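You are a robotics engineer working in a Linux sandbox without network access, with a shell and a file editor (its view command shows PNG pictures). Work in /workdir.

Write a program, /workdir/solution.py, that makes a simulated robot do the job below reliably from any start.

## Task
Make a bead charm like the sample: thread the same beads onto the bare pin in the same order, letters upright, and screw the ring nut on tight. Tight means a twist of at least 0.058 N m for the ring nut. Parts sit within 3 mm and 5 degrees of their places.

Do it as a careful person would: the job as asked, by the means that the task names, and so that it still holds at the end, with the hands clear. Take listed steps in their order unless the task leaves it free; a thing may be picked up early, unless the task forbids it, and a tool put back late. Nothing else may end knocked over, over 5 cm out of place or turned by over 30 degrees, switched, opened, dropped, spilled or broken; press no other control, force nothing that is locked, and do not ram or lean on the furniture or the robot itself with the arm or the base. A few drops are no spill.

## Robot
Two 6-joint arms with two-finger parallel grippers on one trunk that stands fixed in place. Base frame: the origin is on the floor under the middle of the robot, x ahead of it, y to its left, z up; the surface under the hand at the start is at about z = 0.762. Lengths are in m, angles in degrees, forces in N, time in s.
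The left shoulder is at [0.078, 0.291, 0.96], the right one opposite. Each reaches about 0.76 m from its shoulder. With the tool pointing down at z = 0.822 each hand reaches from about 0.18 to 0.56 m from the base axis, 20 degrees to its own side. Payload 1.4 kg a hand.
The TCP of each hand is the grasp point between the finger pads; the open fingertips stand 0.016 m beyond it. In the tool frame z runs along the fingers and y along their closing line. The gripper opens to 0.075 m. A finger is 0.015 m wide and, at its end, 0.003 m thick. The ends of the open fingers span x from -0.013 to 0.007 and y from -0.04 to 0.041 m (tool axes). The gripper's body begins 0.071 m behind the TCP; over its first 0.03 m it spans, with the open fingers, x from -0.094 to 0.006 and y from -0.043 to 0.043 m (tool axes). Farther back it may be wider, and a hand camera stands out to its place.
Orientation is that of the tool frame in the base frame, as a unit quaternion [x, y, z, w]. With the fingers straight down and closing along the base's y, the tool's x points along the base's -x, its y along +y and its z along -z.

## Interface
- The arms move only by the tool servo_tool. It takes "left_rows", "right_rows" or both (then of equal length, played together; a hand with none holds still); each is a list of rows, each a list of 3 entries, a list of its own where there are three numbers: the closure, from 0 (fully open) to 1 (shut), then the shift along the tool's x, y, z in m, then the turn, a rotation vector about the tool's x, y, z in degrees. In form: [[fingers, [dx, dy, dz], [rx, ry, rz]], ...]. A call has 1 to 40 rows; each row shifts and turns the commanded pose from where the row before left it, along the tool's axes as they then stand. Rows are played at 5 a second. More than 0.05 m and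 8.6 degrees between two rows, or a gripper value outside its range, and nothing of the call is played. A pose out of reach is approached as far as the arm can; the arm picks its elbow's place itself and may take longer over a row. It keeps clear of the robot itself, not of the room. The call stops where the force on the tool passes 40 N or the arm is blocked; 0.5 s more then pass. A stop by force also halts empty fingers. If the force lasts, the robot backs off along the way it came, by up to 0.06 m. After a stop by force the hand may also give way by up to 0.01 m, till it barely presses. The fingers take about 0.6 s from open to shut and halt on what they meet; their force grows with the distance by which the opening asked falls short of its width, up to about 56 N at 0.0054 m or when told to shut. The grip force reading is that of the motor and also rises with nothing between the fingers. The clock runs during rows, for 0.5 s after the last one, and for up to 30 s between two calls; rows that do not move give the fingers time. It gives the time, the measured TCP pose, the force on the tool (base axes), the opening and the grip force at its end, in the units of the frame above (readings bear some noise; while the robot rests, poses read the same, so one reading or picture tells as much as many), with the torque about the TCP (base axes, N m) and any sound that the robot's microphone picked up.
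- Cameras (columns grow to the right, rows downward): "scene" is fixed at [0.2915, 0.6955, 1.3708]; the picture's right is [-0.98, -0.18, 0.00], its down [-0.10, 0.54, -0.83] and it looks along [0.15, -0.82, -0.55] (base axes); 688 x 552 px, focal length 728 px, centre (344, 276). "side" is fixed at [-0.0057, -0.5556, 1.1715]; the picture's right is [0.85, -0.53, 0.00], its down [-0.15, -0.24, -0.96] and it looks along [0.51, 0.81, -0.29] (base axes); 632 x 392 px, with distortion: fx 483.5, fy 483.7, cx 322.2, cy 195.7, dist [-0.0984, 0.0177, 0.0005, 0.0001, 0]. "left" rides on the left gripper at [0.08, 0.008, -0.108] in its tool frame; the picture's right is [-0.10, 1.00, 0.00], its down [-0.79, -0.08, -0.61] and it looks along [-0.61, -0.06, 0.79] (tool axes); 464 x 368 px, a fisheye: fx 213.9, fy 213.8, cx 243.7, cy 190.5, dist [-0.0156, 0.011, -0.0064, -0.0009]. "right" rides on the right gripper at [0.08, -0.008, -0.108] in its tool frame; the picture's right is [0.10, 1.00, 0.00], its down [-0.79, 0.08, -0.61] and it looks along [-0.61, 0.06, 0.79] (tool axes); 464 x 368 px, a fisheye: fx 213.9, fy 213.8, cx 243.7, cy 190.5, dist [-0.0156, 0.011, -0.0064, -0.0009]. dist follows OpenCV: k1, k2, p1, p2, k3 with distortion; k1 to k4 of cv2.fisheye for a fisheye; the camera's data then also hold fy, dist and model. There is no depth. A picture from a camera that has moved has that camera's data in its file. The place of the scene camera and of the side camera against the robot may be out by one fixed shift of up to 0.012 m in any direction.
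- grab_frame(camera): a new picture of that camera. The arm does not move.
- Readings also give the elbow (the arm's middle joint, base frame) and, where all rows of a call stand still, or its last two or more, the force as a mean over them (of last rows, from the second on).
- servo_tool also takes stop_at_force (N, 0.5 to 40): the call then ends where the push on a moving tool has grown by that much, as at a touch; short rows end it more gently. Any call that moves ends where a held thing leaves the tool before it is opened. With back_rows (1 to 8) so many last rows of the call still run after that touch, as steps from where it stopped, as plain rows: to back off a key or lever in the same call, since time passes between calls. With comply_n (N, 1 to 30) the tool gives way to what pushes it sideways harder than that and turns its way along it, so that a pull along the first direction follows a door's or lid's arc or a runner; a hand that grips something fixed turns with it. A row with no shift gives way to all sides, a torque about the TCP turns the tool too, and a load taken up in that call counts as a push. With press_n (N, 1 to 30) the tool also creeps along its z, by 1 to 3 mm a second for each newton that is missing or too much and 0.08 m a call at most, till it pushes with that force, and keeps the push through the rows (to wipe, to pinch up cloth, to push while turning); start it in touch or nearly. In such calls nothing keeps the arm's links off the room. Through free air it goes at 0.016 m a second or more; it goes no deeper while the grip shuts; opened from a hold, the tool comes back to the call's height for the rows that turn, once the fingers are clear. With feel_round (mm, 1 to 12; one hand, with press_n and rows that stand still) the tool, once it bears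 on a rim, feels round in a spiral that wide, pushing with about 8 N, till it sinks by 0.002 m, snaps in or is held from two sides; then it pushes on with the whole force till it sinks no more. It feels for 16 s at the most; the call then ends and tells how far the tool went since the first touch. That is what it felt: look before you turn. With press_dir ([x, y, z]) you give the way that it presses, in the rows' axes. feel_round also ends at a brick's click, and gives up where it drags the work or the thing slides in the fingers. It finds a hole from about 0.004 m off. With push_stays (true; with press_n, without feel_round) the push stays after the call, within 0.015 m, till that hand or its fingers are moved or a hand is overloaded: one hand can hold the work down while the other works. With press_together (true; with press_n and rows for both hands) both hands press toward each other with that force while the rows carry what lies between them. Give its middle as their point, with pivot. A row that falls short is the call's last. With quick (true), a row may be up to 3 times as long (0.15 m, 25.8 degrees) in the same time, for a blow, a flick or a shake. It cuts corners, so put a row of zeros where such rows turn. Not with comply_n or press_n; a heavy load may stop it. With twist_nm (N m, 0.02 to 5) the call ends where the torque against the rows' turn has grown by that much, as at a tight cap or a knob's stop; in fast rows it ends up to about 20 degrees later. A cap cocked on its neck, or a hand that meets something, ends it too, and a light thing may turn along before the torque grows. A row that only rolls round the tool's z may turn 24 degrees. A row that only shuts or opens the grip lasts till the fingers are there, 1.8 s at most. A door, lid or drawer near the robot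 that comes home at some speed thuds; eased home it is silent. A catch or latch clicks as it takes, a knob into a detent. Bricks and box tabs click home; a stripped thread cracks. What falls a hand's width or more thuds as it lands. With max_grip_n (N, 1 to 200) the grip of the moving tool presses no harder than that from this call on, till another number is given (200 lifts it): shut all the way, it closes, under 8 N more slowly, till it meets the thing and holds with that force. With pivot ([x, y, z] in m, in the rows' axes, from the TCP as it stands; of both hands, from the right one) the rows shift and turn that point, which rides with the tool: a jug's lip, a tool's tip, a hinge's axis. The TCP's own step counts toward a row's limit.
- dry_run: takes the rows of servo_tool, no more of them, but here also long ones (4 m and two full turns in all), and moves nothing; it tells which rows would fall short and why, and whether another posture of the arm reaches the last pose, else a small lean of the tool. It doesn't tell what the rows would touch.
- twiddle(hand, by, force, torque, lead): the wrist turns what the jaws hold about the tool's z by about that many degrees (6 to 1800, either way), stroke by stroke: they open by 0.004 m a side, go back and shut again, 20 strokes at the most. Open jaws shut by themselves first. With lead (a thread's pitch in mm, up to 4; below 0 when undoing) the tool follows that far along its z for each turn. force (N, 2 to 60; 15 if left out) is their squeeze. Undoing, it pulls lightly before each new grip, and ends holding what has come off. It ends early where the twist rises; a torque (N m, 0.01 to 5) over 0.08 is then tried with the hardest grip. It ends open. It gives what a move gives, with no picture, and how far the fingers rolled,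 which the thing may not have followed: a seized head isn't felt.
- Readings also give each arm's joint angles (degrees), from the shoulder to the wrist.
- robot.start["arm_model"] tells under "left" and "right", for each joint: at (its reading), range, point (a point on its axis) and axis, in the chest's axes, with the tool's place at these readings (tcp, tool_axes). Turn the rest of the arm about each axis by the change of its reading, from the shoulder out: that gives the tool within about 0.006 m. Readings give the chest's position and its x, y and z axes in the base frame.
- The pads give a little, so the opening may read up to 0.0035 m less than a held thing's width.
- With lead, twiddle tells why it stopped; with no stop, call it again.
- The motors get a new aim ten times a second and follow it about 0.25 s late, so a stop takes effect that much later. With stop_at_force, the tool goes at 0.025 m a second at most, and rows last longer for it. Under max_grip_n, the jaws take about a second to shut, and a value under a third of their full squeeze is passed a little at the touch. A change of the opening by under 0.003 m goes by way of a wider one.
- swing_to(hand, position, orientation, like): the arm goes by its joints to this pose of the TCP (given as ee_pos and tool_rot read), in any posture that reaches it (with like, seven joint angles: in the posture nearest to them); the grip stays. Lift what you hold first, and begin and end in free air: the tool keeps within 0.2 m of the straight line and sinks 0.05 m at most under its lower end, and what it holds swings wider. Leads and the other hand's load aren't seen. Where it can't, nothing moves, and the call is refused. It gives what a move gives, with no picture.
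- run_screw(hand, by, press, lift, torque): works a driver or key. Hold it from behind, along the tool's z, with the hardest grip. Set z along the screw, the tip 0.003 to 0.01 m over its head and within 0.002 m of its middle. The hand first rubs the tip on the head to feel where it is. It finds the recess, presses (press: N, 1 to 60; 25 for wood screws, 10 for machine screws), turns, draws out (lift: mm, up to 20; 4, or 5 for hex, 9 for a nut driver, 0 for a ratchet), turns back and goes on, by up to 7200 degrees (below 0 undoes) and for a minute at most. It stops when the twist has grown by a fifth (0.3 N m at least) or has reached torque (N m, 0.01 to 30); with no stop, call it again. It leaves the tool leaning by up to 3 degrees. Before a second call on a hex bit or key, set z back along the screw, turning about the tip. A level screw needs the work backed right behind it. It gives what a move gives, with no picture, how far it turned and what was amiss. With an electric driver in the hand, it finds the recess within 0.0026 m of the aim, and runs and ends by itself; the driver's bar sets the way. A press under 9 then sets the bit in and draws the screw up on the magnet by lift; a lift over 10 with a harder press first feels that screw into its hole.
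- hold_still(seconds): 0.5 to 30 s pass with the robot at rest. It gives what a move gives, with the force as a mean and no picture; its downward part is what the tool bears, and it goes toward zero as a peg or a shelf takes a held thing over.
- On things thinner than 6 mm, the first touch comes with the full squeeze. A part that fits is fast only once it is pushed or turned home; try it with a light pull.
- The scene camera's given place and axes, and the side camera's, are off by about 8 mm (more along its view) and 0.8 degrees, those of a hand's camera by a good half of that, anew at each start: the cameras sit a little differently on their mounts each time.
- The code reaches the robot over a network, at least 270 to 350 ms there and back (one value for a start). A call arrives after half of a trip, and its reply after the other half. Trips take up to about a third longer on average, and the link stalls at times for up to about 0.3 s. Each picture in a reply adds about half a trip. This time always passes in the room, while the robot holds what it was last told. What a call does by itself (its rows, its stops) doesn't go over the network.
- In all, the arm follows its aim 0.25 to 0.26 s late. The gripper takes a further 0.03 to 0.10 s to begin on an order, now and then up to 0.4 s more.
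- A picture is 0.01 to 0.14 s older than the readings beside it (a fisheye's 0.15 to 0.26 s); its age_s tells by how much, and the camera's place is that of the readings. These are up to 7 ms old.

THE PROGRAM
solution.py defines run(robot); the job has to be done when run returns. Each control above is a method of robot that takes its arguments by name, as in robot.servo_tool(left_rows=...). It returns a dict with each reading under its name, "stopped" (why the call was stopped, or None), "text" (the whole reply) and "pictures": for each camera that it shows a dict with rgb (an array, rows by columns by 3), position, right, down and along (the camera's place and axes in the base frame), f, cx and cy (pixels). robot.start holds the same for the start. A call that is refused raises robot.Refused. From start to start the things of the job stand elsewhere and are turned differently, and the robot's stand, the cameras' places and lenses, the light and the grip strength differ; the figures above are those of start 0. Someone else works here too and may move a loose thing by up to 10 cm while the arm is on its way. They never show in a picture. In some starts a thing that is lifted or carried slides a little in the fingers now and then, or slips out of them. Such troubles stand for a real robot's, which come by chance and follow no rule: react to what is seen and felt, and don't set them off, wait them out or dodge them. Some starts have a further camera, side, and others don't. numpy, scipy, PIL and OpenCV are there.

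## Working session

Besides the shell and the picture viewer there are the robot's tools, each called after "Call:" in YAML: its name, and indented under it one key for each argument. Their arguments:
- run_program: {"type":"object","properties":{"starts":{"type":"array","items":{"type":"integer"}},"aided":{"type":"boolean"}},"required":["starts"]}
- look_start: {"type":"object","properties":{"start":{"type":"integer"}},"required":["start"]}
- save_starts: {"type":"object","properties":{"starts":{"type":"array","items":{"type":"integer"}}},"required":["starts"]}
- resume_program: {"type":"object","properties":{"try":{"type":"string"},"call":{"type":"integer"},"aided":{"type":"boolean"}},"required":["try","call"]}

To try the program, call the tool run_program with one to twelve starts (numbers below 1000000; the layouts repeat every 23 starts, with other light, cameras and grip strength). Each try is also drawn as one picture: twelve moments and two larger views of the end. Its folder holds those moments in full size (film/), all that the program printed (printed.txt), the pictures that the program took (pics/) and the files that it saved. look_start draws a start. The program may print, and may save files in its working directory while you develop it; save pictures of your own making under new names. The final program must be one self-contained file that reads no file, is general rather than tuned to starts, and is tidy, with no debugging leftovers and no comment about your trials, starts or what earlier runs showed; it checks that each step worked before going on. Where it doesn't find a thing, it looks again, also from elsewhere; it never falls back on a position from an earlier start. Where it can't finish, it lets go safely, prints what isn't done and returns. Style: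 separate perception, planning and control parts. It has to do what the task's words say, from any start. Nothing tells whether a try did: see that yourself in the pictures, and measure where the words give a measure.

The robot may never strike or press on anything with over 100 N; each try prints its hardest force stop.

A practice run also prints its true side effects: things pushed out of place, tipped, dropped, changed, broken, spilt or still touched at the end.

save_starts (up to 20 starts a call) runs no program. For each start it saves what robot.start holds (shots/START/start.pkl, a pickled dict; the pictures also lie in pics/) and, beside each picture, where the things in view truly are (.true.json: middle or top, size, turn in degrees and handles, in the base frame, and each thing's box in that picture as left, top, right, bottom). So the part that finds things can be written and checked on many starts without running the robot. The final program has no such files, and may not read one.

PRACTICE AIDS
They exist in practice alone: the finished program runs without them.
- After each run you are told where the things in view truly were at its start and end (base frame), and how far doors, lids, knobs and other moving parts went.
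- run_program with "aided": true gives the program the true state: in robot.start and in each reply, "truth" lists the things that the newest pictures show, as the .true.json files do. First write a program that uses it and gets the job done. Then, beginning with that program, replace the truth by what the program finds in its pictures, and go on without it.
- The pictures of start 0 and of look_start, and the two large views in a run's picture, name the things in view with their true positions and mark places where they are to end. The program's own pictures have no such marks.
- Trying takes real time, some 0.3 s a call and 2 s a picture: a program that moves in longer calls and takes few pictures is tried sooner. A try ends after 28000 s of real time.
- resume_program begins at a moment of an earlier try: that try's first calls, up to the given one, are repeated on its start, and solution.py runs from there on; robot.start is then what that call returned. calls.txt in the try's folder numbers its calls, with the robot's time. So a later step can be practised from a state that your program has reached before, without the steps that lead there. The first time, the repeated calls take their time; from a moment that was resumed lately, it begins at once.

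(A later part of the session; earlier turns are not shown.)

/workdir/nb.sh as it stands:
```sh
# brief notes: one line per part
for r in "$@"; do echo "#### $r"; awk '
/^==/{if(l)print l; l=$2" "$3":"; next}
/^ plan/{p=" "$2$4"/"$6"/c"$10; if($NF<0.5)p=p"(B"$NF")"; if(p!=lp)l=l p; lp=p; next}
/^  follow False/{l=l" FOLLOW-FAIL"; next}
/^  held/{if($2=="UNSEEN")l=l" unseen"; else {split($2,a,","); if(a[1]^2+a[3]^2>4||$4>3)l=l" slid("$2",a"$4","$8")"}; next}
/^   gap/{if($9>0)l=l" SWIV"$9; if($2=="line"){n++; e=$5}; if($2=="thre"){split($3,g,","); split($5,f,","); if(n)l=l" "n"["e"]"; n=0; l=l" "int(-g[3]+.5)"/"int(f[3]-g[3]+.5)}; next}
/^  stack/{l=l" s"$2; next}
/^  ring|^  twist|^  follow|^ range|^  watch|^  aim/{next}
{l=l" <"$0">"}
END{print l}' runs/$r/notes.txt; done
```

Call:
run_program:
  starts: [37,1001,1032,1056,1024,1002,1080,1092,1060,1048,1095,1019]
  aided: true

```text
start 37: the program ran to its end; ended at 1224 s after 666 calls; force stops 0; side effects: none; picture: runs/034_start37/film.png
truly, at the start (base frame, m): black disc bead middle [0.49, -0.149, 0.768], turned -110.0 degrees; teal barrel bead middle [0.36, -0.1, 0.773], turned -94.0 degrees; green letter bead middle [0.343, 0.156, 0.771], turned 92.0 degrees; yellow letter bead middle [0.349, 0.233, 0.771], turned -156.0 degrees; orange letter bead middle [0.562, -0.022, 0.771], turned -144.0 degrees; pink letter bead middle [0.347, -0.042, 0.771], turned -168.0 degrees; white disc bead middle [0.643, 0.169, 0.768], turned -37.0 degrees; purple round bead middle [0.453, 0.002, 0.771], turned 55.0 degrees; ring nut middle [0.344, 0.011, 0.779], turned -48.0 degrees; yellow disc bead middle [0.403, 0.075, 0.774], turned -90.0 degrees; red round bead middle [0.458, 0.13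, 0.777], turned -91.0 degrees; charm pin middle [0.51, -0.045, 0.855], turned -90.0 degrees; bead board middle [0.485, 0.13, 0.765], turned -90.0 degrees; white letter bead middle [0.513, 0.185, 0.777], turned -82.0 degrees; blue barrel bead middle [0.568, 0.13, 0.779], turned -99.0 degrees; folder middle [0.445, 0.429, 0.81], turned -88.0 degrees
truly, at the end (base frame, m): black disc bead middle [0.51, -0.045, 0.796], turned -88.0 degrees; teal barrel bead middle [0.51, -0.045, 0.813], turned -105.0 degrees; green letter bead middle [0.51, -0.045, 0.833], turned 18.0 degrees; yellow letter bead middle [0.51, -0.045, 0.851], turned 125.0 degrees; orange letter bead middle [0.51, -0.046, 0.869], turned -145.0 degrees; pink letter bead middle [0.51, -0.045, 0.887], turned -164.0 degrees; white disc bead middle [0.51, -0.045, 0.902], turned -112.0 degrees; purple round bead middle [0.51, -0.045, 0.917], turned 39.0 degrees; ring nut middle [0.51, -0.045, 0.944], turned -31.0 degrees; folder middle [0.445, 0.429, 0.81], turned -88.0 degrees; folder middle [0.445, 0.433, 0.8], turned -93.0 degrees; folder middle [0.445, 0.451, 0.79], turned -85.0 degrees; folder middle [0.445, 0.441, 0.778], turned -92.0 degrees; folder middle [0.445, 0.445, 0.766], turned -87.0 degrees; paste tub middle [0.46, 0.702, 0.836], turned -90.0 degrees; charm pin middle [0.51, -0.045, 0.855], turned -93.0 degrees
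The charm is made and its nut is tight.

start 1001: the program ran to its end; ended at 1241 s after 606 calls; force stops 0; side effects: none; picture: runs/034_start1001/film.png
truly, at the start (base frame, m): black disc bead middle [0.482, -0.05, 0.768], turned -66.0 degrees; teal barrel bead middle [0.403, 0.111, 0.773], turned -177.0 degrees; green letter bead middle [0.376, 0.267, 0.777], turned 84.0 degrees; yellow letter bead middle [0.346, 0.1, 0.771], turned -115.0 degrees; orange letter bead middle [0.52, 0.364, 0.775], turned 38.0 degrees; pink letter bead middle [0.505, 0.026, 0.771], turned 67.0 degrees; white disc bead middle [0.313, 0.192, 0.768], turned 153.0 degrees; purple round bead middle [0.517, 0.11, 0.771], turned 56.0 degrees; ring nut middle [0.682, 0.142, 0.779], turned 64.0 degrees; yellow disc bead middle [0.385, 0.207, 0.774], turned -86.0 degrees; red round bead middle [0.436, 0.266, 0.777], turned -87.0 degrees; bead board middle [0.463, 0.267, 0.765], turned -86.0 degrees; white letter bead middle [0.487, 0.324, 0.777], turned -78.0 degrees; charm pin middle [0.46, 0.105, 0.855], turned -90.0 degrees; folder middle [0.395, 0.579, 0.81], turned -88.0 degrees; blue barrel bead middle [0.546, 0.273, 0.779], turned -95.0 degrees
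truly, at the end (base frame, m): black disc bead middle [0.46, 0.105, 0.796], turned -69.0 degrees; teal barrel bead middle [0.46, 0.105, 0.813], turned 147.0 degrees; green letter bead middle [0.459, 0.105, 0.833], turned 55.0 degrees; yellow letter bead middle [0.459, 0.105, 0.851], turned -130.0 degrees; orange letter bead middle [0.46, 0.105, 0.869], turned -46.0 degrees; pink letter bead middle [0.459, 0.105, 0.887], turned 32.0 degrees; white disc bead middle [0.459, 0.105, 0.902], turned 162.0 degrees; purple round bead middle [0.459, 0.105, 0.917], turned 32.0 degrees; ring nut middle [0.46, 0.105, 0.944], turned 42.0 degrees; folder middle [0.395, 0.579, 0.81], turned -88.0 degrees; folder middle [0.395, 0.583, 0.8], turned -93.0 degrees; folder middle [0.395, 0.601, 0.79], turned -85.0 degrees; folder middle [0.395, 0.591, 0.778], turned -92.0 degrees; folder middle [0.395, 0.595, 0.766], turned -87.0 degrees; red round bead middle [0.436, 0.266, 0.777], turned -87.0 degrees; white letter bead middle [0.487, 0.324, 0.777], turned -78.0 degrees
The charm is made and its nut is tight.

start 1032: the program ran to its end; ended at 1309 s after 770 calls; force stops 0; side effects: none; picture: runs/034_start1032/film.png
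truly, at the start (base frame, m): black disc bead middle [0.614, 0.235, 0.768], turned -59.0 degrees; teal barrel bead middle [0.45, 0.115, 0.779], turned 140.0 degrees; green letter bead middle [0.369, -0.05, 0.771], turned -180.0 degrees; yellow letter bead middle [0.421, 0.245, 0.771], turned -82.0 degrees; orange letter bead middle [0.41, -0.258, 0.771], turned 63.0 degrees; pink letter bead middle [0.382, 0.015, 0.771], turned -171.0 degrees; white disc bead middle [0.58, -0.078, 0.768], turned -87.0 degrees; purple round bead middle [0.429, -0.119, 0.771], turned 172.0 degrees; ring nut middle [0.44, -0.169, 0.779], turned 117.0 degrees; folder middle [0.395, 0.429, 0.81], turned -88.0 degrees; folder middle [0.395, 0.433, 0.8], turned -93.0 degrees; folder middle [0.395, 0.451, 0.79], turned -85.0 degrees; folder middle [0.395, 0.441, 0.778], turned -92.0 degrees; folder middle [0.395, 0.445, 0.766], turned -87.0 degrees; paste tub lid middle [0.41, 0.702, 0.908], turned -90.0 degrees; charm pin middle [0.46, -0.045, 0.855], turned -90.0 degrees
truly, at the end (base frame, m): black disc bead middle [0.46, -0.045, 0.796], turned -133.0 degrees; teal barrel bead middle [0.46, -0.045, 0.813], turned 135.0 degrees; green letter bead middle [0.46, -0.045, 0.833], turned -153.0 degrees; yellow letter bead middle [0.46, -0.045, 0.851], turned 48.0 degrees; orange letter bead middle [0.46, -0.045, 0.869], turned 111.0 degrees; pink letter bead middle [0.46, -0.045, 0.887], turned -122.0 degrees; white disc bead middle [0.46, -0.045, 0.902], turned -86.0 degrees; purple round bead middle [0.46, -0.045, 0.917], turned 150.0 degrees; ring nut middle [0.46, -0.045, 0.944], turned -33.0 degrees; folder middle [0.395, 0.429, 0.81], turned -88.0 degrees; folder middle [0.395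, 0.433, 0.8], turned -93.0 degrees; folder middle [0.395, 0.451, 0.79], turned -85.0 degrees; folder middle [0.395, 0.441, 0.778], turned -92.0 degrees; folder middle [0.395, 0.445, 0.766], turned -87.0 degrees; paste tub lid middle [0.41, 0.702, 0.908], turned -90.0 degrees; charm pin middle [0.46, -0.045, 0.855], turned -91.0 degrees
The charm is made and its nut is tight.

start 1056: the program ran to its end; ended at 1125 s after 619 calls; force stops 0; side effects: none; picture: runs/034_start1056/film.png
truly, at the start (base frame, m): black disc bead middle [0.35, -0.11, 0.768], turned -25.0 degrees; teal barrel bead middle [0.42, 0.006, 0.773], turned 10.0 degrees; green letter bead middle [0.683, 0.28, 0.771], turned -109.0 degrees; yellow letter bead middle [0.351, 0.18, 0.771], turned -44.0 degrees; orange letter bead middle [0.498, -0.131, 0.771], turned -37.0 degrees; pink letter bead middle [0.404, -0.061, 0.771], turned -104.0 degrees; white disc bead middle [0.43, -0.151, 0.768], turned 43.0 degrees; purple round bead middle [0.415, 0.179, 0.777], turned -105.0 degrees; ring nut middle [0.667, 0.176, 0.779], turned -25.0 degrees; folder middle [0.445, 0.479, 0.81], turned -88.0 degrees; folder middle [0.445, 0.483, 0.8], turned -93.0 degrees; folder middle [0.445, 0.501, 0.79], turned -85.0 degrees; folder middle [0.445, 0.491, 0.778], turned -92.0 degrees; folder middle [0.445, 0.495, 0.766], turned -87.0 degrees; paste tub lid middle [0.46, 0.752, 0.908], turned -90.0 degrees; paste tub middle [0.46, 0.752, 0.836], turned -90.0 degrees
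truly, at the end (base frame, m): black disc bead middle [0.51, 0.004, 0.796], turned -52.0 degrees; teal barrel bead middle [0.51, 0.005, 0.813], turned -28.0 degrees; green letter bead middle [0.51, 0.005, 0.833], turned -139.0 degrees; yellow letter bead middle [0.51, 0.005, 0.851], turned -172.0 degrees; orange letter bead middle [0.51, 0.005, 0.869], turned -82.0 degrees; pink letter bead middle [0.51, 0.005, 0.887], turned -173.0 degrees; white disc bead middle [0.51, 0.005, 0.902], turned 26.0 degrees; purple round bead middle [0.51, 0.005, 0.917], turned -154.0 degrees; ring nut middle [0.51, 0.005, 0.944], turned -87.0 degrees; folder middle [0.445, 0.479, 0.81], turned -88.0 degrees; folder middle [0.445, 0.483, 0.8], turned -93.0 degrees; folder middle [0.445, 0.501, 0.79], turned -85.0 degrees; folder middle [0.445, 0.491, 0.778], turned -92.0 degrees; folder middle [0.445, 0.495, 0.766], turned -87.0 degrees; paste tub lid middle [0.46, 0.752, 0.908], turned -90.0 degrees; sample charm middle [0.592, -0.11, 0.866], turned -81.0 degrees
The charm is made and its nut is tight.

start 1024: the program ran to its end; ended at 1172 s after 617 calls; force stops 0; side effects: none; picture: runs/034_start1024/film.png
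truly, at the start (base frame, m): black disc bead middle [0.482, -0.05, 0.768], turned -66.0 degrees; teal barrel bead middle [0.403, 0.111, 0.773], turned -177.0 degrees; green letter bead middle [0.376, 0.267, 0.777], turned 84.0 degrees; yellow letter bead middle [0.346, 0.1, 0.771], turned -115.0 degrees; orange letter bead middle [0.52, 0.364, 0.775], turned 38.0 degrees; pink letter bead middle [0.505, 0.026, 0.771], turned 67.0 degrees; white disc bead middle [0.313, 0.192, 0.768], turned 153.0 degrees; purple round bead middle [0.517, 0.11, 0.771], turned 56.0 degrees; ring nut middle [0.682, 0.142, 0.779], turned 64.0 degrees; yellow disc bead middle [0.385, 0.207, 0.774], turned -86.0 degrees; red round bead middle [0.436, 0.266, 0.777], turned -87.0 degrees; bead board middle [0.463, 0.267, 0.765], turned -86.0 degrees; charm pin middle [0.46, 0.105, 0.855], turned -90.0 degrees; white letter bead middle [0.487, 0.324, 0.777], turned -78.0 degrees; blue barrel bead middle [0.546, 0.273, 0.779], turned -95.0 degrees; folder middle [0.395, 0.579, 0.81], turned -88.0 degrees
truly, at the end (base frame, m): black disc bead middle [0.46, 0.105, 0.796], turned -91.0 degrees; teal barrel bead middle [0.46, 0.105, 0.813], turned 161.0 degrees; green letter bead middle [0.46, 0.105, 0.833], turned 53.0 degrees; yellow letter bead middle [0.46, 0.106, 0.851], turned -124.0 degrees; orange letter bead middle [0.46, 0.106, 0.869], turned -20.0 degrees; pink letter bead middle [0.46, 0.105, 0.887], turned 32.0 degrees; white disc bead middle [0.46, 0.105, 0.902], turned 160.0 degrees; purple round bead middle [0.46, 0.105, 0.917], turned 98.0 degrees; ring nut middle [0.46, 0.105, 0.944], turned -139.0 degrees; folder middle [0.395, 0.579, 0.81], turned -88.0 degrees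; folder middle [0.395, 0.583, 0.8], turned -93.0 degrees; folder middle [0.395, 0.601, 0.79], turned -85.0 degrees; folder middle [0.395, 0.591, 0.778], turned -92.0 degrees; folder middle [0.395, 0.595, 0.766], turned -87.0 degrees; red round bead middle [0.436, 0.266, 0.777], turned -87.0 degrees; white letter bead middle [0.487, 0.324, 0.777], turned -78.0 degrees
The charm is made and its nut is tight.

start 1002: the program ran to its end; ended at 1110 s after 598 calls; force stops 0; side effects: none; picture: runs/034_start1002/film.png
truly, at the start (base frame, m): black disc bead middle [0.47, -0.152, 0.768], turned 2.0 degrees; teal barrel bead middle [0.311, 0.251, 0.773], turned 19.0 degrees; green letter bead middle [0.386, -0.094, 0.771], turned 139.0 degrees; yellow letter bead middle [0.532, 0.177, 0.777], turned -2.0 degrees; orange letter bead middle [0.542, 0.044, 0.774], turned 72.0 degrees; pink letter bead middle [0.546, -0.197, 0.771], turned 163.0 degrees; white disc bead middle [0.571, 0.134, 0.768], turned -77.0 degrees; purple round bead middle [0.526, -0.015, 0.771], turned 98.0 degrees; ring nut middle [0.39, -0.026, 0.779], turned 147.0 degrees; yellow disc bead middle [0.34, 0.074, 0.774], turned -94.0 degrees; red round bead middle [0.399, 0.125, 0.777], turned -95.0 degrees; bead board middle [0.426, 0.123, 0.765], turned -94.0 degrees; white letter bead middle [0.458, 0.176, 0.777], turned -86.0 degrees; charm pin middle [0.46, -0.045, 0.855], turned -90.0 degrees; blue barrel bead middle [0.509, 0.117, 0.779], turned -103.0 degrees; folder middle [0.395, 0.429, 0.81], turned -88.0 degrees
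truly, at the end (base frame, m): black disc bead middle [0.46, -0.045, 0.796], turned 0.0 degrees; teal barrel bead middle [0.46, -0.045, 0.813], turned -36.0 degrees; green letter bead middle [0.46, -0.045, 0.833], turned 109.0 degrees; yellow letter bead middle [0.46, -0.045, 0.851], turned -25.0 degrees; orange letter bead middle [0.46, -0.045, 0.869], turned 33.0 degrees; pink letter bead middle [0.459, -0.045, 0.887], turned -164.0 degrees; white disc bead middle [0.46, -0.045, 0.902], turned -127.0 degrees; purple round bead middle [0.46, -0.045, 0.917], turned 106.0 degrees; ring nut middle [0.46, -0.045, 0.944], turned 88.0 degrees; folder middle [0.395, 0.429, 0.81], turned -88.0 degrees; folder middle [0.395, 0.433, 0.8], turned -93.0 degrees; folder middle [0.395, 0.451, 0.79], turned -85.0 degrees; folder middle [0.395, 0.441, 0.778], turned -92.0 degrees; folder middle [0.395, 0.445, 0.766], turned -87.0 degrees; paste tub lid middle [0.41, 0.702, 0.908], turned -90.0 degrees; charm pin middle [0.46, -0.045, 0.855], turned -92.0 degrees
The charm is made and its nut is tight.

start 1080: the program ran to its end; ended at 1110 s after 620 calls; force stops 0; side effects: none; picture: runs/034_start1080/film.png
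truly, at the start (base frame, m): black disc bead middle [0.298, 0.126, 0.768], turned -56.0 degrees; teal barrel bead middle [0.505, 0.171, 0.779], turned 59.0 degrees; green letter bead middle [0.474, 0.077, 0.771], turned 92.0 degrees; yellow letter bead middle [0.59, 0.289, 0.777], turned 130.0 degrees; orange letter bead middle [0.366, -0.017, 0.771], turned -178.0 degrees; pink letter bead middle [0.363, 0.333, 0.771], turned 79.0 degrees; white disc bead middle [0.254, -0.014, 0.768], turned -54.0 degrees; purple round bead middle [0.368, 0.111, 0.771], turned 58.0 degrees; ring nut middle [0.524, -0.135, 0.779], turned 16.0 degrees; folder middle [0.345, 0.529, 0.81], turned -88.0 degrees; folder middle [0.345, 0.533, 0.8], turned -93.0 degrees; folder middle [0.345, 0.551, 0.79], turned -85.0 degrees; folder middle [0.345, 0.541, 0.778], turned -92.0 degrees; folder middle [0.345, 0.545, 0.766], turned -87.0 degrees; charm pin middle [0.41, 0.055, 0.855], turned -90.0 degrees; paste tub lid middle [0.36, 0.802, 0.908], turned -90.0 degrees
truly, at the end (base frame, m): black disc bead middle [0.41, 0.054, 0.796], turned -104.0 degrees; teal barrel bead middle [0.41, 0.055, 0.813], turned -3.0 degrees; green letter bead middle [0.41, 0.055, 0.833], turned 113.0 degrees; yellow letter bead middle [0.411, 0.055, 0.851], turned 21.0 degrees; orange letter bead middle [0.41, 0.055, 0.869], turned 106.0 degrees; pink letter bead middle [0.411, 0.055, 0.887], turned -66.0 degrees; white disc bead middle [0.411, 0.055, 0.902], turned -54.0 degrees; purple round bead middle [0.411, 0.055, 0.917], turned 53.0 degrees; ring nut middle [0.41, 0.055, 0.944], turned -18.0 degrees; folder middle [0.345, 0.529, 0.81], turned -88.0 degrees; folder middle [0.345, 0.533, 0.8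], turned -93.0 degrees; folder middle [0.345, 0.551, 0.79], turned -85.0 degrees; folder middle [0.345, 0.541, 0.778], turned -92.0 degrees; folder middle [0.345, 0.545, 0.766], turned -87.0 degrees; paste tub lid middle [0.36, 0.802, 0.908], turned -90.0 degrees; yellow disc bead middle [0.382, 0.217, 0.774], turned -103.0 degrees
The charm is made and its nut is tight.

start 1092: the program ran to its end; ended at 1325 s after 728 calls; force stops 0; side effects: none; picture: runs/034_start1092/film.png
truly, at the start (base frame, m): black disc bead middle [0.405, 0.173, 0.774], turned 149.0 degrees; teal barrel bead middle [0.343, 0.232, 0.773], turned -159.0 degrees; green letter bead middle [0.346, 0.159, 0.771], turned -74.0 degrees; yellow letter bead middle [0.458, 0.222, 0.775], turned 130.0 degrees; orange letter bead middle [0.618, 0.062, 0.771], turned 70.0 degrees; pink letter bead middle [0.601, 0.237, 0.771], turned -69.0 degrees; white disc bead middle [0.42, -0.163, 0.768], turned 116.0 degrees; purple round bead middle [0.406, -0.088, 0.771], turned 26.0 degrees; ring nut middle [0.414, -0.219, 0.779], turned -128.0 degrees; folder middle [0.445, 0.429, 0.81], turned -88.0 degrees; folder middle [0.445, 0.433, 0.8], turned -93.0 degrees; folder middle [0.445, 0.451, 0.79], turned -85.0 degrees; folder middle [0.445, 0.441, 0.778], turned -92.0 degrees; folder middle [0.445, 0.445, 0.766], turned -87.0 degrees; charm pin middle [0.51, -0.045, 0.855], turned -90.0 degrees; paste tub lid middle [0.46, 0.702, 0.908], turned -90.0 degrees
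truly, at the end (base frame, m): black disc bead middle [0.51, -0.046, 0.796], turned 111.0 degrees; teal barrel bead middle [0.51, -0.045, 0.813], turned 95.0 degrees; green letter bead middle [0.51, -0.046, 0.833], turned -125.0 degrees; yellow letter bead middle [0.51, -0.045, 0.851], turned 42.0 degrees; orange letter bead middle [0.51, -0.045, 0.869], turned 42.0 degrees; pink letter bead middle [0.51, -0.045, 0.887], turned -134.0 degrees; white disc bead middle [0.51, -0.045, 0.902], turned 145.0 degrees; purple round bead middle [0.51, -0.045, 0.917], turned 24.0 degrees; ring nut middle [0.51, -0.045, 0.944], turned 160.0 degrees; folder middle [0.445, 0.429, 0.81], turned -88.0 degrees; folder middle [0.445, 0.433, 0.8], turned -93.0 degrees; folder middle [0.445, 0.451, 0.79], turned -85.0 degrees; folder middle [0.445, 0.441, 0.778], turned -92.0 degrees; folder middle [0.445, 0.445, 0.766], turned -87.0 degrees; paste tub lid middle [0.46, 0.702, 0.908], turned -90.0 degrees; paste tub middle [0.46, 0.702, 0.836], turned -90.0 degrees
The charm is made and its nut is tight.

start 1060: the program ran to its end; ended at 1263 s after 690 calls; force stops 0; side effects: none; picture: runs/034_start1060/film.png
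truly, at the start (base frame, m): black disc bead middle [0.334, -0.04, 0.768], turned 70.0 degrees; teal barrel bead middle [0.447, -0.199, 0.773], turned 154.0 degrees; green letter bead middle [0.505, -0.104, 0.771], turned -145.0 degrees; yellow letter bead middle [0.381, -0.043, 0.771], turned 80.0 degrees; orange letter bead middle [0.515, -0.142, 0.771], turned 102.0 degrees; pink letter bead middle [0.291, 0.162, 0.771], turned 28.0 degrees; white disc bead middle [0.652, 0.013, 0.768], turned -157.0 degrees; purple round bead middle [0.638, 0.131, 0.771], turned -120.0 degrees; ring nut middle [0.397, -0.138, 0.779], turned -104.0 degrees; folder middle [0.395, 0.379, 0.81], turned -88.0 degrees; folder middle [0.395, 0.383, 0.8], turned -93.0 degrees; folder middle [0.395, 0.401, 0.79], turned -85.0 degrees; folder middle [0.395, 0.391, 0.778], turned -92.0 degrees; folder middle [0.395, 0.395, 0.766], turned -87.0 degrees; charm pin middle [0.46, -0.095, 0.855], turned -90.0 degrees; white letter bead middle [0.463, 0.135, 0.777], turned -82.0 degrees
truly, at the end (base frame, m): black disc bead middle [0.46, -0.095, 0.796], turned 63.0 degrees; teal barrel bead middle [0.46, -0.095, 0.813], turned 171.0 degrees; green letter bead middle [0.46, -0.095, 0.833], turned -65.0 degrees; yellow letter bead middle [0.46, -0.096, 0.851], turned 24.0 degrees; orange letter bead middle [0.46, -0.095, 0.869], turned 38.0 degrees; pink letter bead middle [0.46, -0.095, 0.887], turned -69.0 degrees; white disc bead middle [0.46, -0.095, 0.902], turned -150.0 degrees; purple round bead middle [0.46, -0.095, 0.917], turned -170.0 degrees; ring nut middle [0.46, -0.095, 0.944], turned 145.0 degrees; folder middle [0.395, 0.379, 0.81], turned -88.0 degrees; paste tub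 lid middle [0.41, 0.652, 0.908], turned -90.0 degrees; folder middle [0.395, 0.383, 0.8], turned -93.0 degrees; folder middle [0.395, 0.401, 0.79], turned -85.0 degrees; folder middle [0.395, 0.391, 0.778], turned -92.0 degrees; folder middle [0.395, 0.395, 0.766], turned -87.0 degrees; paste tub middle [0.41, 0.652, 0.836], turned -90.0 degrees
The charm is made and its nut is tight.

start 1048: the program ran to its end; ended at 1288 s after 743 calls; force stops 0; side effects: none; picture: runs/034_start1048/film.png
truly, at the start (base frame, m): black disc bead middle [0.47, -0.152, 0.768], turned 2.0 degrees; teal barrel bead middle [0.311, 0.251, 0.773], turned 19.0 degrees; green letter bead middle [0.386, -0.094, 0.771], turned 139.0 degrees; yellow letter bead middle [0.532, 0.177, 0.777], turned -2.0 degrees; orange letter bead middle [0.542, 0.044, 0.774], turned 72.0 degrees; pink letter bead middle [0.546, -0.197, 0.771], turned 163.0 degrees; white disc bead middle [0.571, 0.134, 0.768], turned -77.0 degrees; purple round bead middle [0.526, -0.015, 0.771], turned 98.0 degrees; ring nut middle [0.39, -0.026, 0.779], turned 147.0 degrees; yellow disc bead middle [0.34, 0.074, 0.774], turned -94.0 degrees; red round bead middle [0.399, 0.125, 0.777], turned -95.0 degrees; charm pin middle [0.46, -0.045, 0.855], turned -90.0 degrees; bead board middle [0.426, 0.123, 0.765], turned -94.0 degrees; white letter bead middle [0.458, 0.176, 0.777], turned -86.0 degrees; blue barrel bead middle [0.509, 0.117, 0.779], turned -103.0 degrees; folder middle [0.395, 0.429, 0.81], turned -88.0 degrees
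truly, at the end (base frame, m): black disc bead middle [0.46, -0.045, 0.796], turned 8.0 degrees; teal barrel bead middle [0.46, -0.045, 0.813], turned -108.0 degrees; green letter bead middle [0.46, -0.045, 0.833], turned 119.0 degrees; yellow letter bead middle [0.46, -0.045, 0.851], turned -39.0 degrees; orange letter bead middle [0.46, -0.045, 0.869], turned 51.0 degrees; pink letter bead middle [0.46, -0.045, 0.887], turned -148.0 degrees; white disc bead middle [0.46, -0.045, 0.902], turned -118.0 degrees; purple round bead middle [0.46, -0.045, 0.917], turned 134.0 degrees; ring nut middle [0.46, -0.045, 0.944], turned 93.0 degrees; folder middle [0.401, 0.439, 0.81], turned -90.0 degrees; folder middle [0.395, 0.434, 0.8], turned -93.0 degrees; folder middle [0.395, 0.452, 0.79], turned -85.0 degrees; folder middle [0.395, 0.441, 0.778], turned -92.0 degrees; folder middle [0.395, 0.445, 0.766], turned -87.0 degrees; paste tub lid middle [0.41, 0.702, 0.908], turned -90.0 degrees; charm pin middle [0.46, -0.045, 0.855], turned -92.0 degrees
The charm is made and its nut is tight.

start 1095: the program ran to its end; ended at 1561 s after 966 calls; force stops 0; side effects: none; picture: runs/034_start1095/film.png
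truly, at the start (base frame, m): black disc bead middle [0.49, -0.149, 0.768], turned -110.0 degrees; teal barrel bead middle [0.36, -0.1, 0.773], turned -94.0 degrees; green letter bead middle [0.343, 0.156, 0.771], turned 92.0 degrees; yellow letter bead middle [0.349, 0.233, 0.771], turned -156.0 degrees; orange letter bead middle [0.562, -0.022, 0.771], turned -144.0 degrees; pink letter bead middle [0.347, -0.042, 0.771], turned -168.0 degrees; white disc bead middle [0.643, 0.169, 0.768], turned -37.0 degrees; purple round bead middle [0.453, 0.002, 0.771], turned 55.0 degrees; ring nut middle [0.344, 0.011, 0.779], turned -48.0 degrees; yellow disc bead middle [0.403, 0.075, 0.774], turned -90.0 degrees; red round bead middle [0.458, 0.13, 0.777], turned -91.0 degrees; bead board middle [0.485, 0.13, 0.765], turned -90.0 degrees; charm pin middle [0.51, -0.045, 0.855], turned -90.0 degrees; white letter bead middle [0.513, 0.185, 0.777], turned -82.0 degrees; blue barrel bead middle [0.568, 0.13, 0.779], turned -99.0 degrees; folder middle [0.445, 0.429, 0.81], turned -88.0 degrees
truly, at the end (base frame, m): black disc bead middle [0.51, -0.045, 0.796], turned -116.0 degrees; teal barrel bead middle [0.51, -0.045, 0.813], turned -113.0 degrees; green letter bead middle [0.51, -0.045, 0.833], turned 7.0 degrees; yellow letter bead middle [0.51, -0.046, 0.851], turned 114.0 degrees; orange letter bead middle [0.51, -0.045, 0.869], turned -180.0 degrees; pink letter bead middle [0.51, -0.045, 0.887], turned -172.0 degrees; white disc bead middle [0.51, -0.045, 0.902], turned -109.0 degrees; purple round bead middle [0.51, -0.045, 0.917], turned 30.0 degrees; ring nut middle [0.51, -0.045, 0.944], turned -18.0 degrees; folder middle [0.445, 0.429, 0.81], turned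 -88.0 degrees; folder middle [0.445, 0.433, 0.8], turned -93.0 degrees; folder middle [0.445, 0.451, 0.79], turned -85.0 degrees; folder middle [0.445, 0.441, 0.778], turned -92.0 degrees; folder middle [0.445, 0.445, 0.766], turned -87.0 degrees; paste tub lid middle [0.46, 0.702, 0.908], turned -90.0 degrees; paste tub middle [0.46, 0.702, 0.836], turned -90.0 degrees
The charm is made and its nut is tight.

start 1019: the program ran to its end; ended at 1152 s after 583 calls; force stops 0; side effects: none; picture: runs/034_start1019/film.png
truly, at the start (base frame, m): black disc bead middle [0.527, -0.071, 0.768], turned -60.0 degrees; teal barrel bead middle [0.582, 0.22, 0.773], turned -176.0 degrees; green letter bead middle [0.337, 0.32, 0.777], turned -61.0 degrees; yellow letter bead middle [0.42, 0.13, 0.771], turned -147.0 degrees; orange letter bead middle [0.362, -0.028, 0.771], turned -118.0 degrees; pink letter bead middle [0.433, 0.024, 0.771], turned -77.0 degrees; white disc bead middle [0.542, 0.074, 0.768], turned 77.0 degrees; purple round bead middle [0.306, 0.143, 0.771], turned 42.0 degrees; ring nut middle [0.349, 0.025, 0.779], turned 98.0 degrees; yellow disc bead middle [0.344, 0.225, 0.774], turned -86.0 degrees; charm pin middle [0.46, 0.105, 0.855], turned -90.0 degrees; red round bead middle [0.395, 0.284, 0.777], turned -87.0 degrees; bead board middle [0.422, 0.286, 0.765], turned -86.0 degrees; white letter bead middle [0.446, 0.343, 0.777], turned -78.0 degrees; blue barrel bead middle [0.505, 0.292, 0.779], turned -95.0 degrees; sample charm middle [0.656, -0.006, 0.866], turned -121.0 degrees
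truly, at the end (base frame, m): black disc bead middle [0.459, 0.105, 0.796], turned -55.0 degrees; teal barrel bead middle [0.46, 0.105, 0.813], turned 102.0 degrees; green letter bead middle [0.46, 0.105, 0.833], turned -140.0 degrees; yellow letter bead middle [0.46, 0.105, 0.851], turned -140.0 degrees; orange letter bead middle [0.46, 0.104, 0.869], turned -151.0 degrees; pink letter bead middle [0.46, 0.104, 0.887], turned -66.0 degrees; white disc bead middle [0.46, 0.104, 0.902], turned 28.0 degrees; purple round bead middle [0.46, 0.104, 0.917], turned 64.0 degrees; ring nut middle [0.46, 0.105, 0.944], turned 51.0 degrees; folder middle [0.395, 0.579, 0.81], turned -88.0 degrees; folder middle [0.395, 0.583, 0.8], turned -93.0 degrees; folder middle [0.395, 0.601, 0.79], turned -85.0 degrees; folder middle [0.395, 0.591, 0.778], turned -92.0 degrees; folder middle [0.395, 0.595, 0.766], turned -87.0 degrees; red round bead middle [0.395, 0.284, 0.777], turned -87.0 degrees; white letter bead middle [0.446, 0.343, 0.777], turned -78.0 degrees
The charm is made and its nut is tight.
```

```bash
cd /workdir; for r in runs/034_*; do echo "## $r"; grep -E "^!!|^ >|ROUTE|TOUCH|gone|FOLLOW|follow False|read |missing|EXC" $r/notes.txt | tr '\n' ';' | cut -c1-700; echo; done; sh nb.sh 034_start1048 034_start1095 | cut -c1-420
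```

```text
## runs/034_start1001
 read btEKAMwp 0.24;survey t 44.20 tip 2.1,-9.1 btEKAMwp things 16 missing []; > jog; > set_down; > set_down; > look_at; read btEKAMwp 0.21;

## runs/034_start1002
 read btEKAMwp 0.04; > look_at; read btEKAMwp 0.22;survey t 85.10 tip -14.3,-15.0 btEKAMwp things 14 missing []; > jog; > jog; > look_at; read btEKAMwp 0.27;

## runs/034_start1019
 read btEKAMwp 0.21;survey t 43.40 tip -18.7,8.9 btEKAMwp things 15 missing []; > jog; > jog; > jog;  TOUCH 6.10; > look_at; read btEKAMwp 0.32;

## runs/034_start1024
 read btEKAMwp 0.13;survey t 41.20 tip -0.9,-8.4 btEKAMwp things 14 missing []; > jog; > jog; > jog;  TOUCH 8.00; > jog; > set_down; > look_at; read btEKAMwp 0.19;

## runs/034_start1032
 read btEKAMwp 0.17;survey t 40.60 tip 3.8,-16.4 btEKAMwp things 15 missing []; > set_down; gone; > jog; > look_at; read btEKAMwp 0.24;

## runs/034_start1048
 read btEKAMwp 0.13;survey t 41.60 tip -18.1,-19.1 btEKAMwp things 15 missing [];!! pick Setback the fingers can't get down to the teal barrel bead; > recover;  TOUCH 5.70; gone; > look_at; > look_at; read btEKAMwp 0.40;

## runs/034_start1056
 read btEKAMwp 0.27;survey t 41.30 tip 2.8,-13.3 btEKAMwp things 15 missing []; > set_down;  follow False err 6.8,-8.3,0.7 y44 t0 B 0.28;  TOUCH 15.50; > look_at; read btEKAMwp 0.24;

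## runs/034_start1060
 read btEKAMwp 0.12;survey t 40.70 tip -3.9,4.3 btEKAMwp things 14 missing []; > jog; > set_down; > jog; > jog; > jog; > look_at; read btEKAMwp 0.17;

## runs/034_start1080
 read btEKAMwp 0.22;survey t 39.50 tip 8.5,-2.4 btEKAMwp things 15 missing [];  TOUCH 5.70; > set_down;  TOUCH 5.70; > jog; > look_at; read btEKAMwp 0.28;

## runs/034_start1092
 read btEKAMwp 0.18;survey t 42.60 tip -14.7,5.2 btEKAMwp things 13 missing []; gone; > look_at; gone; > jog; > jog; > jog; > jog; > set_down; > jog; > jog; > look_at; read btEKAMwp 0.20;

## runs/034_start1095
 read btEKAMwp 0.09; > look_at; read btEKAMwp 0.21;survey t 80.40 tip -6.3,2.4 btEKAMwp things 14 missing []; > jog; > jog; > jog; > jog;!! thread Setback the pin doesn't go into the hole; > recover; > set_down; > look_at; read btEKAMwp 0.15;

## runs/034_start37
 read btEKAMwp 0.07; > look_at; read btEKAMwp -0.02;survey t 79.50 tip -5.2,2.9 btEKAMwp things 13 missing [];!! travel Setback stopped in row 11 (right hand): the held thing left the tool; the commanded pose is now the measured one; > recover; > set_down; gone; > look_at;  follow False err -3.8,1.4,-0.0 y0 t0 B 0.16;  follow False err -9.6,1.6,0.2 y2 t0 B 0.27; > jog; > jog; > look_at; read btEKAMwp 0.18;

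#### 034_start1048
 < read btEKAMwp 0.13> <survey t 41.60 tip -18.1,-19.1 btEKAMwp things 15 missing []>
black disc: R21/35/c0.0 R20/35/c0.0 2[-1.1,0.5,5.0] 7/12 11/17 s-0.96 s0.42
teal barrel: R80/45r10/c56.2 R80/45r10/c58.3 <!! pick Setback the fingers can't get down to the teal barrel bead> < > recover> L80/45r10/c68.8 L80/45r10/c64.1 <  TOUCH 5.70> 1[0.4,0.7,1.1] 4/6 10/12 s-0.95 s0.38
green letter: R48/35/c0.0 R46/35/c0.1 2[0.8,0.3,0.0] 7/7 11/11 s-0.96 s0.55
yellow letter: L-4/35/c0.0 L-2/35/c0.1 3[0.6,0.4,-0.4] 5/4 12/11 s-0.95 s0.36
orange letter: L-11/40/c0.3 L-6/40/c6.3 2[0.9,0.2,2.4] 6/8 13/15 s-0.95 s0.47
pink letter: R-19/35/c0.1 R-18/35/c0.1 2[-0.2,0.3,0.1] 8/8 10/11 s-0.86 s0.66
white disc: L-10/35/c0.0 < gone> < > look_at> L-20/35/c0.1(B0.45) L-20/35/c0.1 2[0.9,0.2,-0.5] 1/0 2[1.3,-1.2,-0.8] 1/0 3[1.4,0.1,-0.7] 1/0 2[1.2,0.6,-0.3] 1/0 1[1.1,0.5,-0.1] 1/0 2[1.4,0.0,-0.8] 1/0 1[1.3,0.3,-0.8] 1/0 2[0.8,0.4,-0.8] 3/2 12/11 s-0.14 s0.65
purple round: L-69/35r-10/c2.9 L-70/35r-10/c3.0 2[-0.4,-0.5,-0.2] 0/0 3[-0.2,0.2,0.3] 4/5 10/11 s-0.12 s0.47
ring nut: L-47/50/c6.4 L-56/50/c6.4 slid(6.0,0.3,4.9,a0,t14) SWIV14 4[0.2,0.6,0.4] 1/1 4[0.1,0.1,-0.4] 5/5 < > look_at> < read btEKAMwp 0.40> <end t 1287.80 calls 744 cpu 188>
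#### 034_start1095
 < read btEKAMwp 0.09> < > look_at> < read btEKAMwp 0.21> <survey t 80.40 tip -6.3,2.4 btEKAMwp things 14 missing []>
black disc: R20/35/c0.0 1[-0.6,0.6,0.7] 5/6 10/11 s-0.95 s0.48
teal barrel: R30/35/c0.0 R30/35/c0.1 2[-0.5,0.3,0.9] 6/6 12/12 s-0.96 s0.43
green letter: R93/30/c0.9 2[0.7,0.1,-0.5] 1/0 2[0.9,-0.1,-0.6] 3/2 12/11 s0.56 s-0.83 < > jog> s-0.96 s0.50
yellow letter: L26/45r10/c3.4 L25/45r10/c3.3 slid(-1.6,-0.0,-1.5,a0,t9) 2[0.3,0.6,0.8] 1/1 1[0.8,0.0,0.8] 7/7 10/11 s-0.96 s0.31
orange letter: L-51/40r-10/c22.2 L-52/40r-10/c25.1 3[-0.6,-0.1,1.2] 1/2 1[-0.2,0.4,1.0] 7/7 10/11 s0.49 s-0.51 < > jog> s0.40 s-0.50 < > jog> s-0.87 s0.33
pink letter: R15/35/c0.1 R13/35/c0.2 3[0.2,0.4,1.1] 5/5 9/11 s0.46 s-0.71 < > jog> s-0.91 s0.65
white disc: L10/40/c1.3 L10/40/c0.6 slid(-1.6,-0.1,-1.7,a0,t0) slid(1.7,0.1,1.8,a0,t1) 2[1.2,0.2,1.0] -1/0 2[0.2,0.4,1.0] 1/2 3[1.2,0.1,1.2] 0/1 4[-0.2,0.5,1.1] 0/0 2[0.8,0.8,1.7] 0/0 2[-1.3,1.0,2.2] 0/0 2[-3.4,0.5,2.5] 0/0 2[0.3,-0.3,1.7] 0/0 4[-0.5,1.0,1.2] 0/0 2[-2.9,0.5,1.8] -1/0 <!! thread Setback the pin doesn't go into the hole> < > recover> < > set_down> R35/35/c0.0 R30/35/c0.9 slid(2.4,0.2,2.9,a0,t1) slid(-2
purple round: L-40/40/c0.6 3[-0.3,-0.2,1.2] 8/9 10/11 s-0.06 s0.41
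ring nut: R-31/35/c0.5 R-35/35/c2.3 2[0.9,-0.5,1.0] 0/1 1[1.1,-0.1,-0.0] 4/5 < > look_at> < read btEKAMwp 0.15> <end t 1560.50 calls 967 cpu 180>
```

```bash
cd /workdir; sed -n '1,40p' runs/034_start1048/notes.txt | cut -c1-170 | grep -v "^   gap"; echo; sh nb.sh 034_start37 034_start1056 034_start1092 034_start1032| cut -c1-420; grep -B12 -A12 "held thing left" runs/034_start37/notes.txt | cut -c1-170
```

```text
 read btEKAMwp 0.13
survey t 41.60 tip -18.1,-19.1 btEKAMwp things 15 missing []
== black disc bead t 41.60 cpu 54
 plan R az 21 lean 35 eff 35 cost 0.0 at 448.0,-171.5,767.9 err -22.0,-19.5,-0.1 y1 t0 / y2 t0 B 0.98
 plan R az 20 lean 35 eff 35 cost 0.0 at 446.9,-172.1,768.0 err -23.1,-20.1,-0.0 y-0 t0 / y2 t0 B 0.97
  follow True err -23.1,-20.2,-0.0 y-0 t0 B 0.98
  follow True err -23.1,-20.3,-0.0 y-0 t0 B 0.97
  held -0.2,-0.0,-0.3 turn 0 t1 / y2 t1 B 0.99 cost 39.0 op 25.00
  watch d 271 aside -81 off 0.2,0.2,-3.1 clar 0.78
  aim 0.0
  stack -0.96 true z 796.00 y8 t0
  stack 0.42 true z 796.00 y8 t0
== teal barrel bead t 131.50 cpu 62
 plan R az 80 lean 45r10 eff 45 cost 56.2 at 310.4,239.6,774.9 err -0.6,-11.4,1.9 y0 t0 / y19 t0 B 0.76
 plan R az 80 lean 45r10 eff 45 cost 58.3 at 310.7,240.5,773.0 err -0.3,-10.5,0.0 y-0 t0 / y19 t0 B 0.93
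  follow True err -0.4,-10.0,-0.0 y0 t0 B 0.93
  follow True err -0.5,-9.6,-0.0 y0 t0 B 0.94
!! pick Setback the fingers can't get down to the teal barrel bead
 > recover
 plan L az 80 lean 45r10 eff 45 cost 68.8 at 310.5,241.4,773.0 err -0.5,-9.6,-0.0 y0 t0 / y19 t0 B 0.93
 plan L az 80 lean 45r10 eff 45 cost 64.1 at 310.4,240.9,773.0 err -0.6,-10.1,0.0 y0 t0 / y19 t0 B 0.94
  follow True err -0.5,-10.3,0.0 y0 t0 B 0.82
  follow True err -0.5,-10.5,0.0 y0 t0 B 0.59
  TOUCH 5.70
  held -0.1,0.3,-0.1 turn 0 t10 / y17 t2 B 0.99 cost 39.0 op 17.40
  watch d 255 aside 88 off -0.9,0.8,-0.2 clar 1.04
  aim 0.0
  stack -0.95 true z 813.00 y-108 t0
  stack 0.38 true z 813.00 y-108 t0
== green letter bead t 227.30 cpu 87
 plan R az 48 lean 35 eff 35 cost 0.0 at 366.5,-109.1,771.3 err -19.5,-15.1,0.3 y48 t0 / y139 t0 B 0.90

#### 034_start37
 < read btEKAMwp 0.07> < > look_at> < read btEKAMwp -0.02> <survey t 79.50 tip -5.2,2.9 btEKAMwp things 13 missing []>
black disc: R21/35/c0.0 R20/35/c0.1 <!! travel Setback stopped in row 11 (right hand): the held thing left the tool; the commanded pose is now the measured one> < > recover> < > set_down> R30/35/c0.0 < gone> < > look_at> L-70/40/c0.8 slid(1.6,-0.2,1.6,a0,t180) 2[0.4,0.7,0.1] 0/0 2[0.5,-0.2,0.1] 2/2 3[0.2,-0.5,0.4] 4/5 8/8 s-0.95 s0.61
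teal barrel: R30/35/c0.0 R30/35/c0.1 FOLLOW-FAIL 1[0.2,-0.2,0.4] 10/11 s-0.95 s0.26
green letter: R96/30/c0.9 R92/30/c1.1 FOLLOW-FAIL slid(1.1,-0.1,1.7,a0,t0) 2[0.4,-0.6,0.1] 0/0 3[0.3,-0.6,0.1] 6/5 9/8 s-0.95 s0.50
yellow letter: L27/45r10/c3.6 L27/45r10/c3.4 slid(-2.1,0.2,-2.0,a0,t9) 2[0.6,0.1,0.3] 3/3 10/9 s-0.95 s0.32
orange letter: L-51/40r-10/c22.0 L-52/40r-10/c27.4 1[0.3,0.1,-0.2] 7/6 11/11 s-0.87 s0.31
pink letter: R14/35/c0.1 R16/35/c0.2 3[-0.2,-0.6,0.9] 9/10 s-0.86 s0.65
white disc: L20/40/c0.6 3[-0.4,0.1,1.9] 9/11 s0.28 s0.63
purple round: L-40/40/c0.6 4[0.9,-0.3,0.2] 3/4 10/11 s0.68 s-0.86 < > jog> s-0.09 s0.07 < > jog> s0.12
ring nut: R-41/35/c0.6 R-49/35/c1.5 3[0.4,0.1,1.0] 4/5 < > look_at> < read btEKAMwp 0.18> <end t 1224.10 calls 667 cpu 155>
#### 034_start1056
 < read btEKAMwp 0.27> <survey t 41.30 tip 2.8,-13.3 btEKAMwp things 15 missing []>
black disc: R30/35/c0.0 R30/35/c0.1 3[-0.3,0.1,1.2] 5/5 11/14 s-0.95 s0.49
teal barrel: R40/35/c0.0 2[0.4,-0.5,-0.5] 5/4 10/9 s-0.95 s0.10
green letter: L-8/40/c12.7 L-0/45*/c18.6 < > set_down> L-15/40/c0.2 L-2/40/c3.7 2[0.1,0.2,0.6] 6/6 11/11 s-0.96 s0.56
yellow letter: R136/40r-10/c3.7 R135/40r-10/c3.8 FOLLOW-FAIL 1[-0.5,-0.3,-0.3] 1/0 2[-1.0,-0.6,-0.4] 0/0 1[-0.0,-0.3,0.3] 11/10 s-0.95 s0.48
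orange letter: R51/35/c0.1 R53/35/c0.1 2[-0.1,-0.5,-0.3] 4/3 11/10 s-0.71 s0.51
pink letter: R76/35/c0.1 R75/35/c0.2 1[-0.0,-0.2,0.6] 1/2 1[-0.8,-0.1,0.6] 0/0 1[-0.6,-0.1,1.2] 7/6 9/8 s-0.87 s0.66
white disc: R20/35/c0.0 <  TOUCH 15.50> 2[-0.1,-0.3,0.5] 4/4 10/11 s-0.53 s0.76
purple round: R50/35/c0.0 R50/35/c0.1 2[-0.5,0.5,0.4] 6/6 10/11 s-0.13 s0.52
ring nut: L-44/45/c1.7 L-39/45/c3.3 2[0.3,-0.4,0.9] 5/4 < > look_at> < read btEKAMwp 0.24> <end t 1124.50 calls 620 cpu 150>
#### 034_start1092
 < read btEKAMwp 0.18> <survey t 42.60 tip -14.7,5.2 btEKAMwp things 13 missing []>
black disc: R60/35/c1.1 < gone> < > look_at> R51/35/c0.0(B0.47) < gone> L-40/40/c0.5(B0.47) L-39/40/c0.5 1[0.1,0.7,0.3] 2/2 3[0.4,0.5,0.1] 5/5 11/11 s0.56 s-0.59 < > jog> s-0.95 s0.27
teal barrel: R90/40/c0.8 1[0.7,0.3,0.2] 4/5 10/11 s-0.95 s0.31
green letter: R109/35/c0.2 R107/35/c0.3 1[0.2,-0.2,0.2] 0/0 2[0.4,0.3,0.9] 5/5 11/11 s0.43 s-0.81 < > jog> s-0.95 s0.58
yellow letter: L44/45r-10/c8.4 L47/45r-10/c8.7 2[-0.6,0.2,2.8] -1/0 2[-0.7,0.4,1.9] -1/0 4[-0.0,-0.2,2.1] -1/0 2[-0.1,-0.1,2.5] 6/8 9/11 s0.35 s-0.82 < > jog> s0.21 s-0.82 < > jog> s-0.95 s0.36
orange letter: L-20/40/c0.5 L-16/40/c24.0 < > set_down> L-120/-25/c4.5 L-118/-25/c5.8 4[-0.3,-0.3,1.1] 7/7 11/11 s0.16 s-0.49 < > jog> s0.12 s-0.54 < > jog> s-0.95 s0.45
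pink letter: L22/40/c1.8 L24/40/c1.4 3[0.0,0.5,1.2] 0/0 2[0.0,1.0,0.7] 5/5 8/10 s-0.82 s0.57
white disc: R-0/35/c0.1 R0/35/c0.1 slid(2.2,-0.0,2.7,a0,t0) slid(-2.8,-0.0,-3.5,a0,t1) 1[-1.2,0.2,0.9] 9/10 s-0.51 s0.66
purple round: R30/35/c0.0 3[0.9,0.1,1.7] 10/11 s0.07 s0.58
ring nut: R54/30/c1.3 R53/30/c1.2 slid(-2.6,-0.1,-3.7,a0,t0) 3[-0.2,-0.3,0.2] 4/5 < > look_at> < read btEKAMwp 0.20> <end t 1324.70 calls 729 cpu 162>
#### 034_start1032
 < read btEKAMwp 0.17> <survey t 40.60 tip 3.8,-16.4 btEKAMwp things 15 missing []>
black disc: L10/35/c0.3 L10/35/c0.1 slid(1.5,1.0,1.9,a0,t19) 2[0.1,0.5,0.6] 0/0 2[-0.2,0.6,0.5] 0/0 3[-0.7,0.7,-0.2] 0/0 4[-0.3,1.1,-0.3] 0/0 2[0.3,0.6,-0.2] 0/0 2[-0.8,1.1,0.0] -1/-1 4[-0.7,0.9,0.1] 0/-1 3[-0.1,1.2,-0.3] 0/0 2[-0.3,0.6,-0.1] 0/0 2[0.0,0.8,0.2] 6/6 6/6 s-0.96 s0.43
teal barrel: L-40/35/c0.0 L-40/35/c0.1 1[-0.2,0.1,-0.1] 4/3 16/16 s-0.96 s0.41
green letter: R-1/35/c0.1 R-3/30/c1.4 2[-0.7,-0.1,0.4] 10/10 s-0.96 s0.59
yellow letter: L80/40/c27.9 L77/40*/c37.9 < > set_down> R75/35/c0.0 < gone> L66/35/c2.2(B0.44) L66/35/c2.2 slid(-1.5,-0.4,-1.9,a0,t0) slid(2.4,0.3,2.8,a0,t2) 2[0.1,0.4,-0.4] 3/2 9/8 s-0.96 s0.51
orange letter: R-28/35/c0.1 R-30/35/c0.2 2[0.2,0.7,-0.8] 8/7 9/9 s-0.67 s0.54
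pink letter: L-84/35/c0.2 1[-0.3,0.5,-0.2] 11/11 s0.69 s-0.79 < > jog> s-0.83 s0.63
white disc: R20/35/c0.0 3[-2.1,0.8,0.3] 6/7 10/10 s-0.34 s0.73
purple round: L-30/35/c2.6 L-30/35/c2.9 2[0.2,0.0,0.6] 2/3 2[-0.2,1.0,0.8] 4/6 10/11 s-0.01 s0.13
ring nut: R98/35/c0.5 R102/35/c2.3 1[0.6,0.5,0.4] 4/5 < > look_at> < read btEKAMwp 0.24> <end t 1308.40 calls 771 cpu 179>
 read btEKAMwp 0.07
 > look_at
 read btEKAMwp -0.02
survey t 79.50 tip -5.2,2.9 btEKAMwp things 13 missing []
== black disc bead t 79.50 cpu 47
 plan R az 21 lean 35 eff 35 cost 0.0 at 487.4,-147.2,767.9 err -2.6,1.8,-0.1 y1 t0 / y-110 t0 B 0.93
 plan R az 20 lean 35 eff 35 cost 0.1 at 485.4,-146.6,767.9 err -4.6,2.4,-0.1 y-0 t0 / y-110 t0 B 0.96
  follow True err -4.5,2.5,-0.2 y-0 t0 B 0.96
  follow True err -4.5,2.5,-0.3 y-0 t0 B 0.96
  held -0.2,-0.3,-0.3 turn 0 t0 / y-112 t1 B 0.97 cost 64.0 op 24.10
!! travel Setback stopped in row 11 (right hand): the held thing left the tool; the commanded pose is now the measured one
 > recover
 > set_down
 plan R az 30 lean 35 eff 35 cost 0.0 at 419.8,-120.9,768.3 err -168.2,-152.9,0.3 y30 t0 / y-109 t180 B 1.00
 gone
 > look_at
 plan L az -70 lean 40 eff 40 cost 0.8 at 579.8,34.8,768.5 err -8.2,2.8,0.5 y-0 t0 / y-109 t180 B 0.54
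 plan L az -70 lean 40 eff 40 cost 0.8 at 581.7,35.0,768.1 err -6.3,3.0,0.1 y-120 t0 / y-109 t180 B 0.95
  follow True err -6.3,2.9,0.0 y-120 t0 B 0.95
  follow True err -6.3,2.9,0.0 y-120 t0 B 0.94
  held 1.6,-0.2,1.6 turn 0 t0 / y-108 t180 B 0.93 cost 113.0 op 23.50
  held 0.6,0.1,0.6 turn 0 t1 / y-108 t179 B 0.97 cost 74.0 op 23.50
  watch d 270 aside 88 off 0.4,-0.4,-2.3 clar 0.91
--
  watch d 269 aside -81 off -0.6,-0.2,-0.7 clar 0.49
   gap hove -6.6,1.8,20.1 err 0.4,-0.0,0.6 slide 7.1 swiv 0 t0 y29 t0 pin t0  n 524
  aim 0.0
   gap line -0.6,-1.2,4.0 err 0.6,0.5,0.5 slide 0.3 swiv 0 t1 y29 t1 pin t0  n 533
   gap line -0.1,-1.2,5.6 err 0.7,-0.3,0.1 slide 0.1 swiv 0 t1 y29 t1 pin t0  n 538
   gap line 0.1,0.1,5.5 err 0.4,0.1,1.0 slide 0.2 swiv 0 t1 y30 t1 pin t0  n 547
   gap thre 0.3,0.2,-4.1 err 0.3,-0.5,0.4 slide 0.4 swiv 0 t2 y30 t0 pin t0  n 550
 range 35.3,-18.0,78.0
  twist by 45 end -13 op 3.40 3.40 F 25.90 
 range 65.0,-38.0,98.0
  ring az 30 guess 167+-90 ring 167 / 166 z 948.68 949.00 B 0.29
  ring az 98 guess 167+-0 ring 167 / 166 z 948.85 949.00 B 0.58
  twist by 136 end 80 op 19.10 3.50 F 53.80 ): the held thing left the tool; the comma
  ring az 98 guess 81+-0 ring 81 / 80 z 948.61 949.00 B 0.37
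  ring az 81 guess 81+-0 ring 81 / 80 z 948.61 949.00 B 0.19
  twist by 119 end -38 op 3.70 3.70 F 15.30 
  ring az 98 guess 142+-0 ring 142 / 142 z 948.36 948.00 B 0.29
  twist by 136 end -38 op 3.90 3.90 F 14.80 
  ring az 98 guess 142+-0 ring 142 / 141 z 948.21 948.00 B 0.33
  twist by 136 end -38 op 3.60 3.50 F 15.00 
  ring az 98 guess 142+-0 ring 142 / 141 z 947.95 948.00 B 0.32
  twist by 135 end -38 op 3.50 3.50 F 14.40 
  ring az 98 guess 142+-0 ring 142 / 142 z 947.58 947.00 B 0.46
  twist by 136 end -38 op 4.20 4.20 F 14.30 
  ring az 98 guess 142+-0 ring 142 / 141 z 947.08 947.00 B 0.39
```

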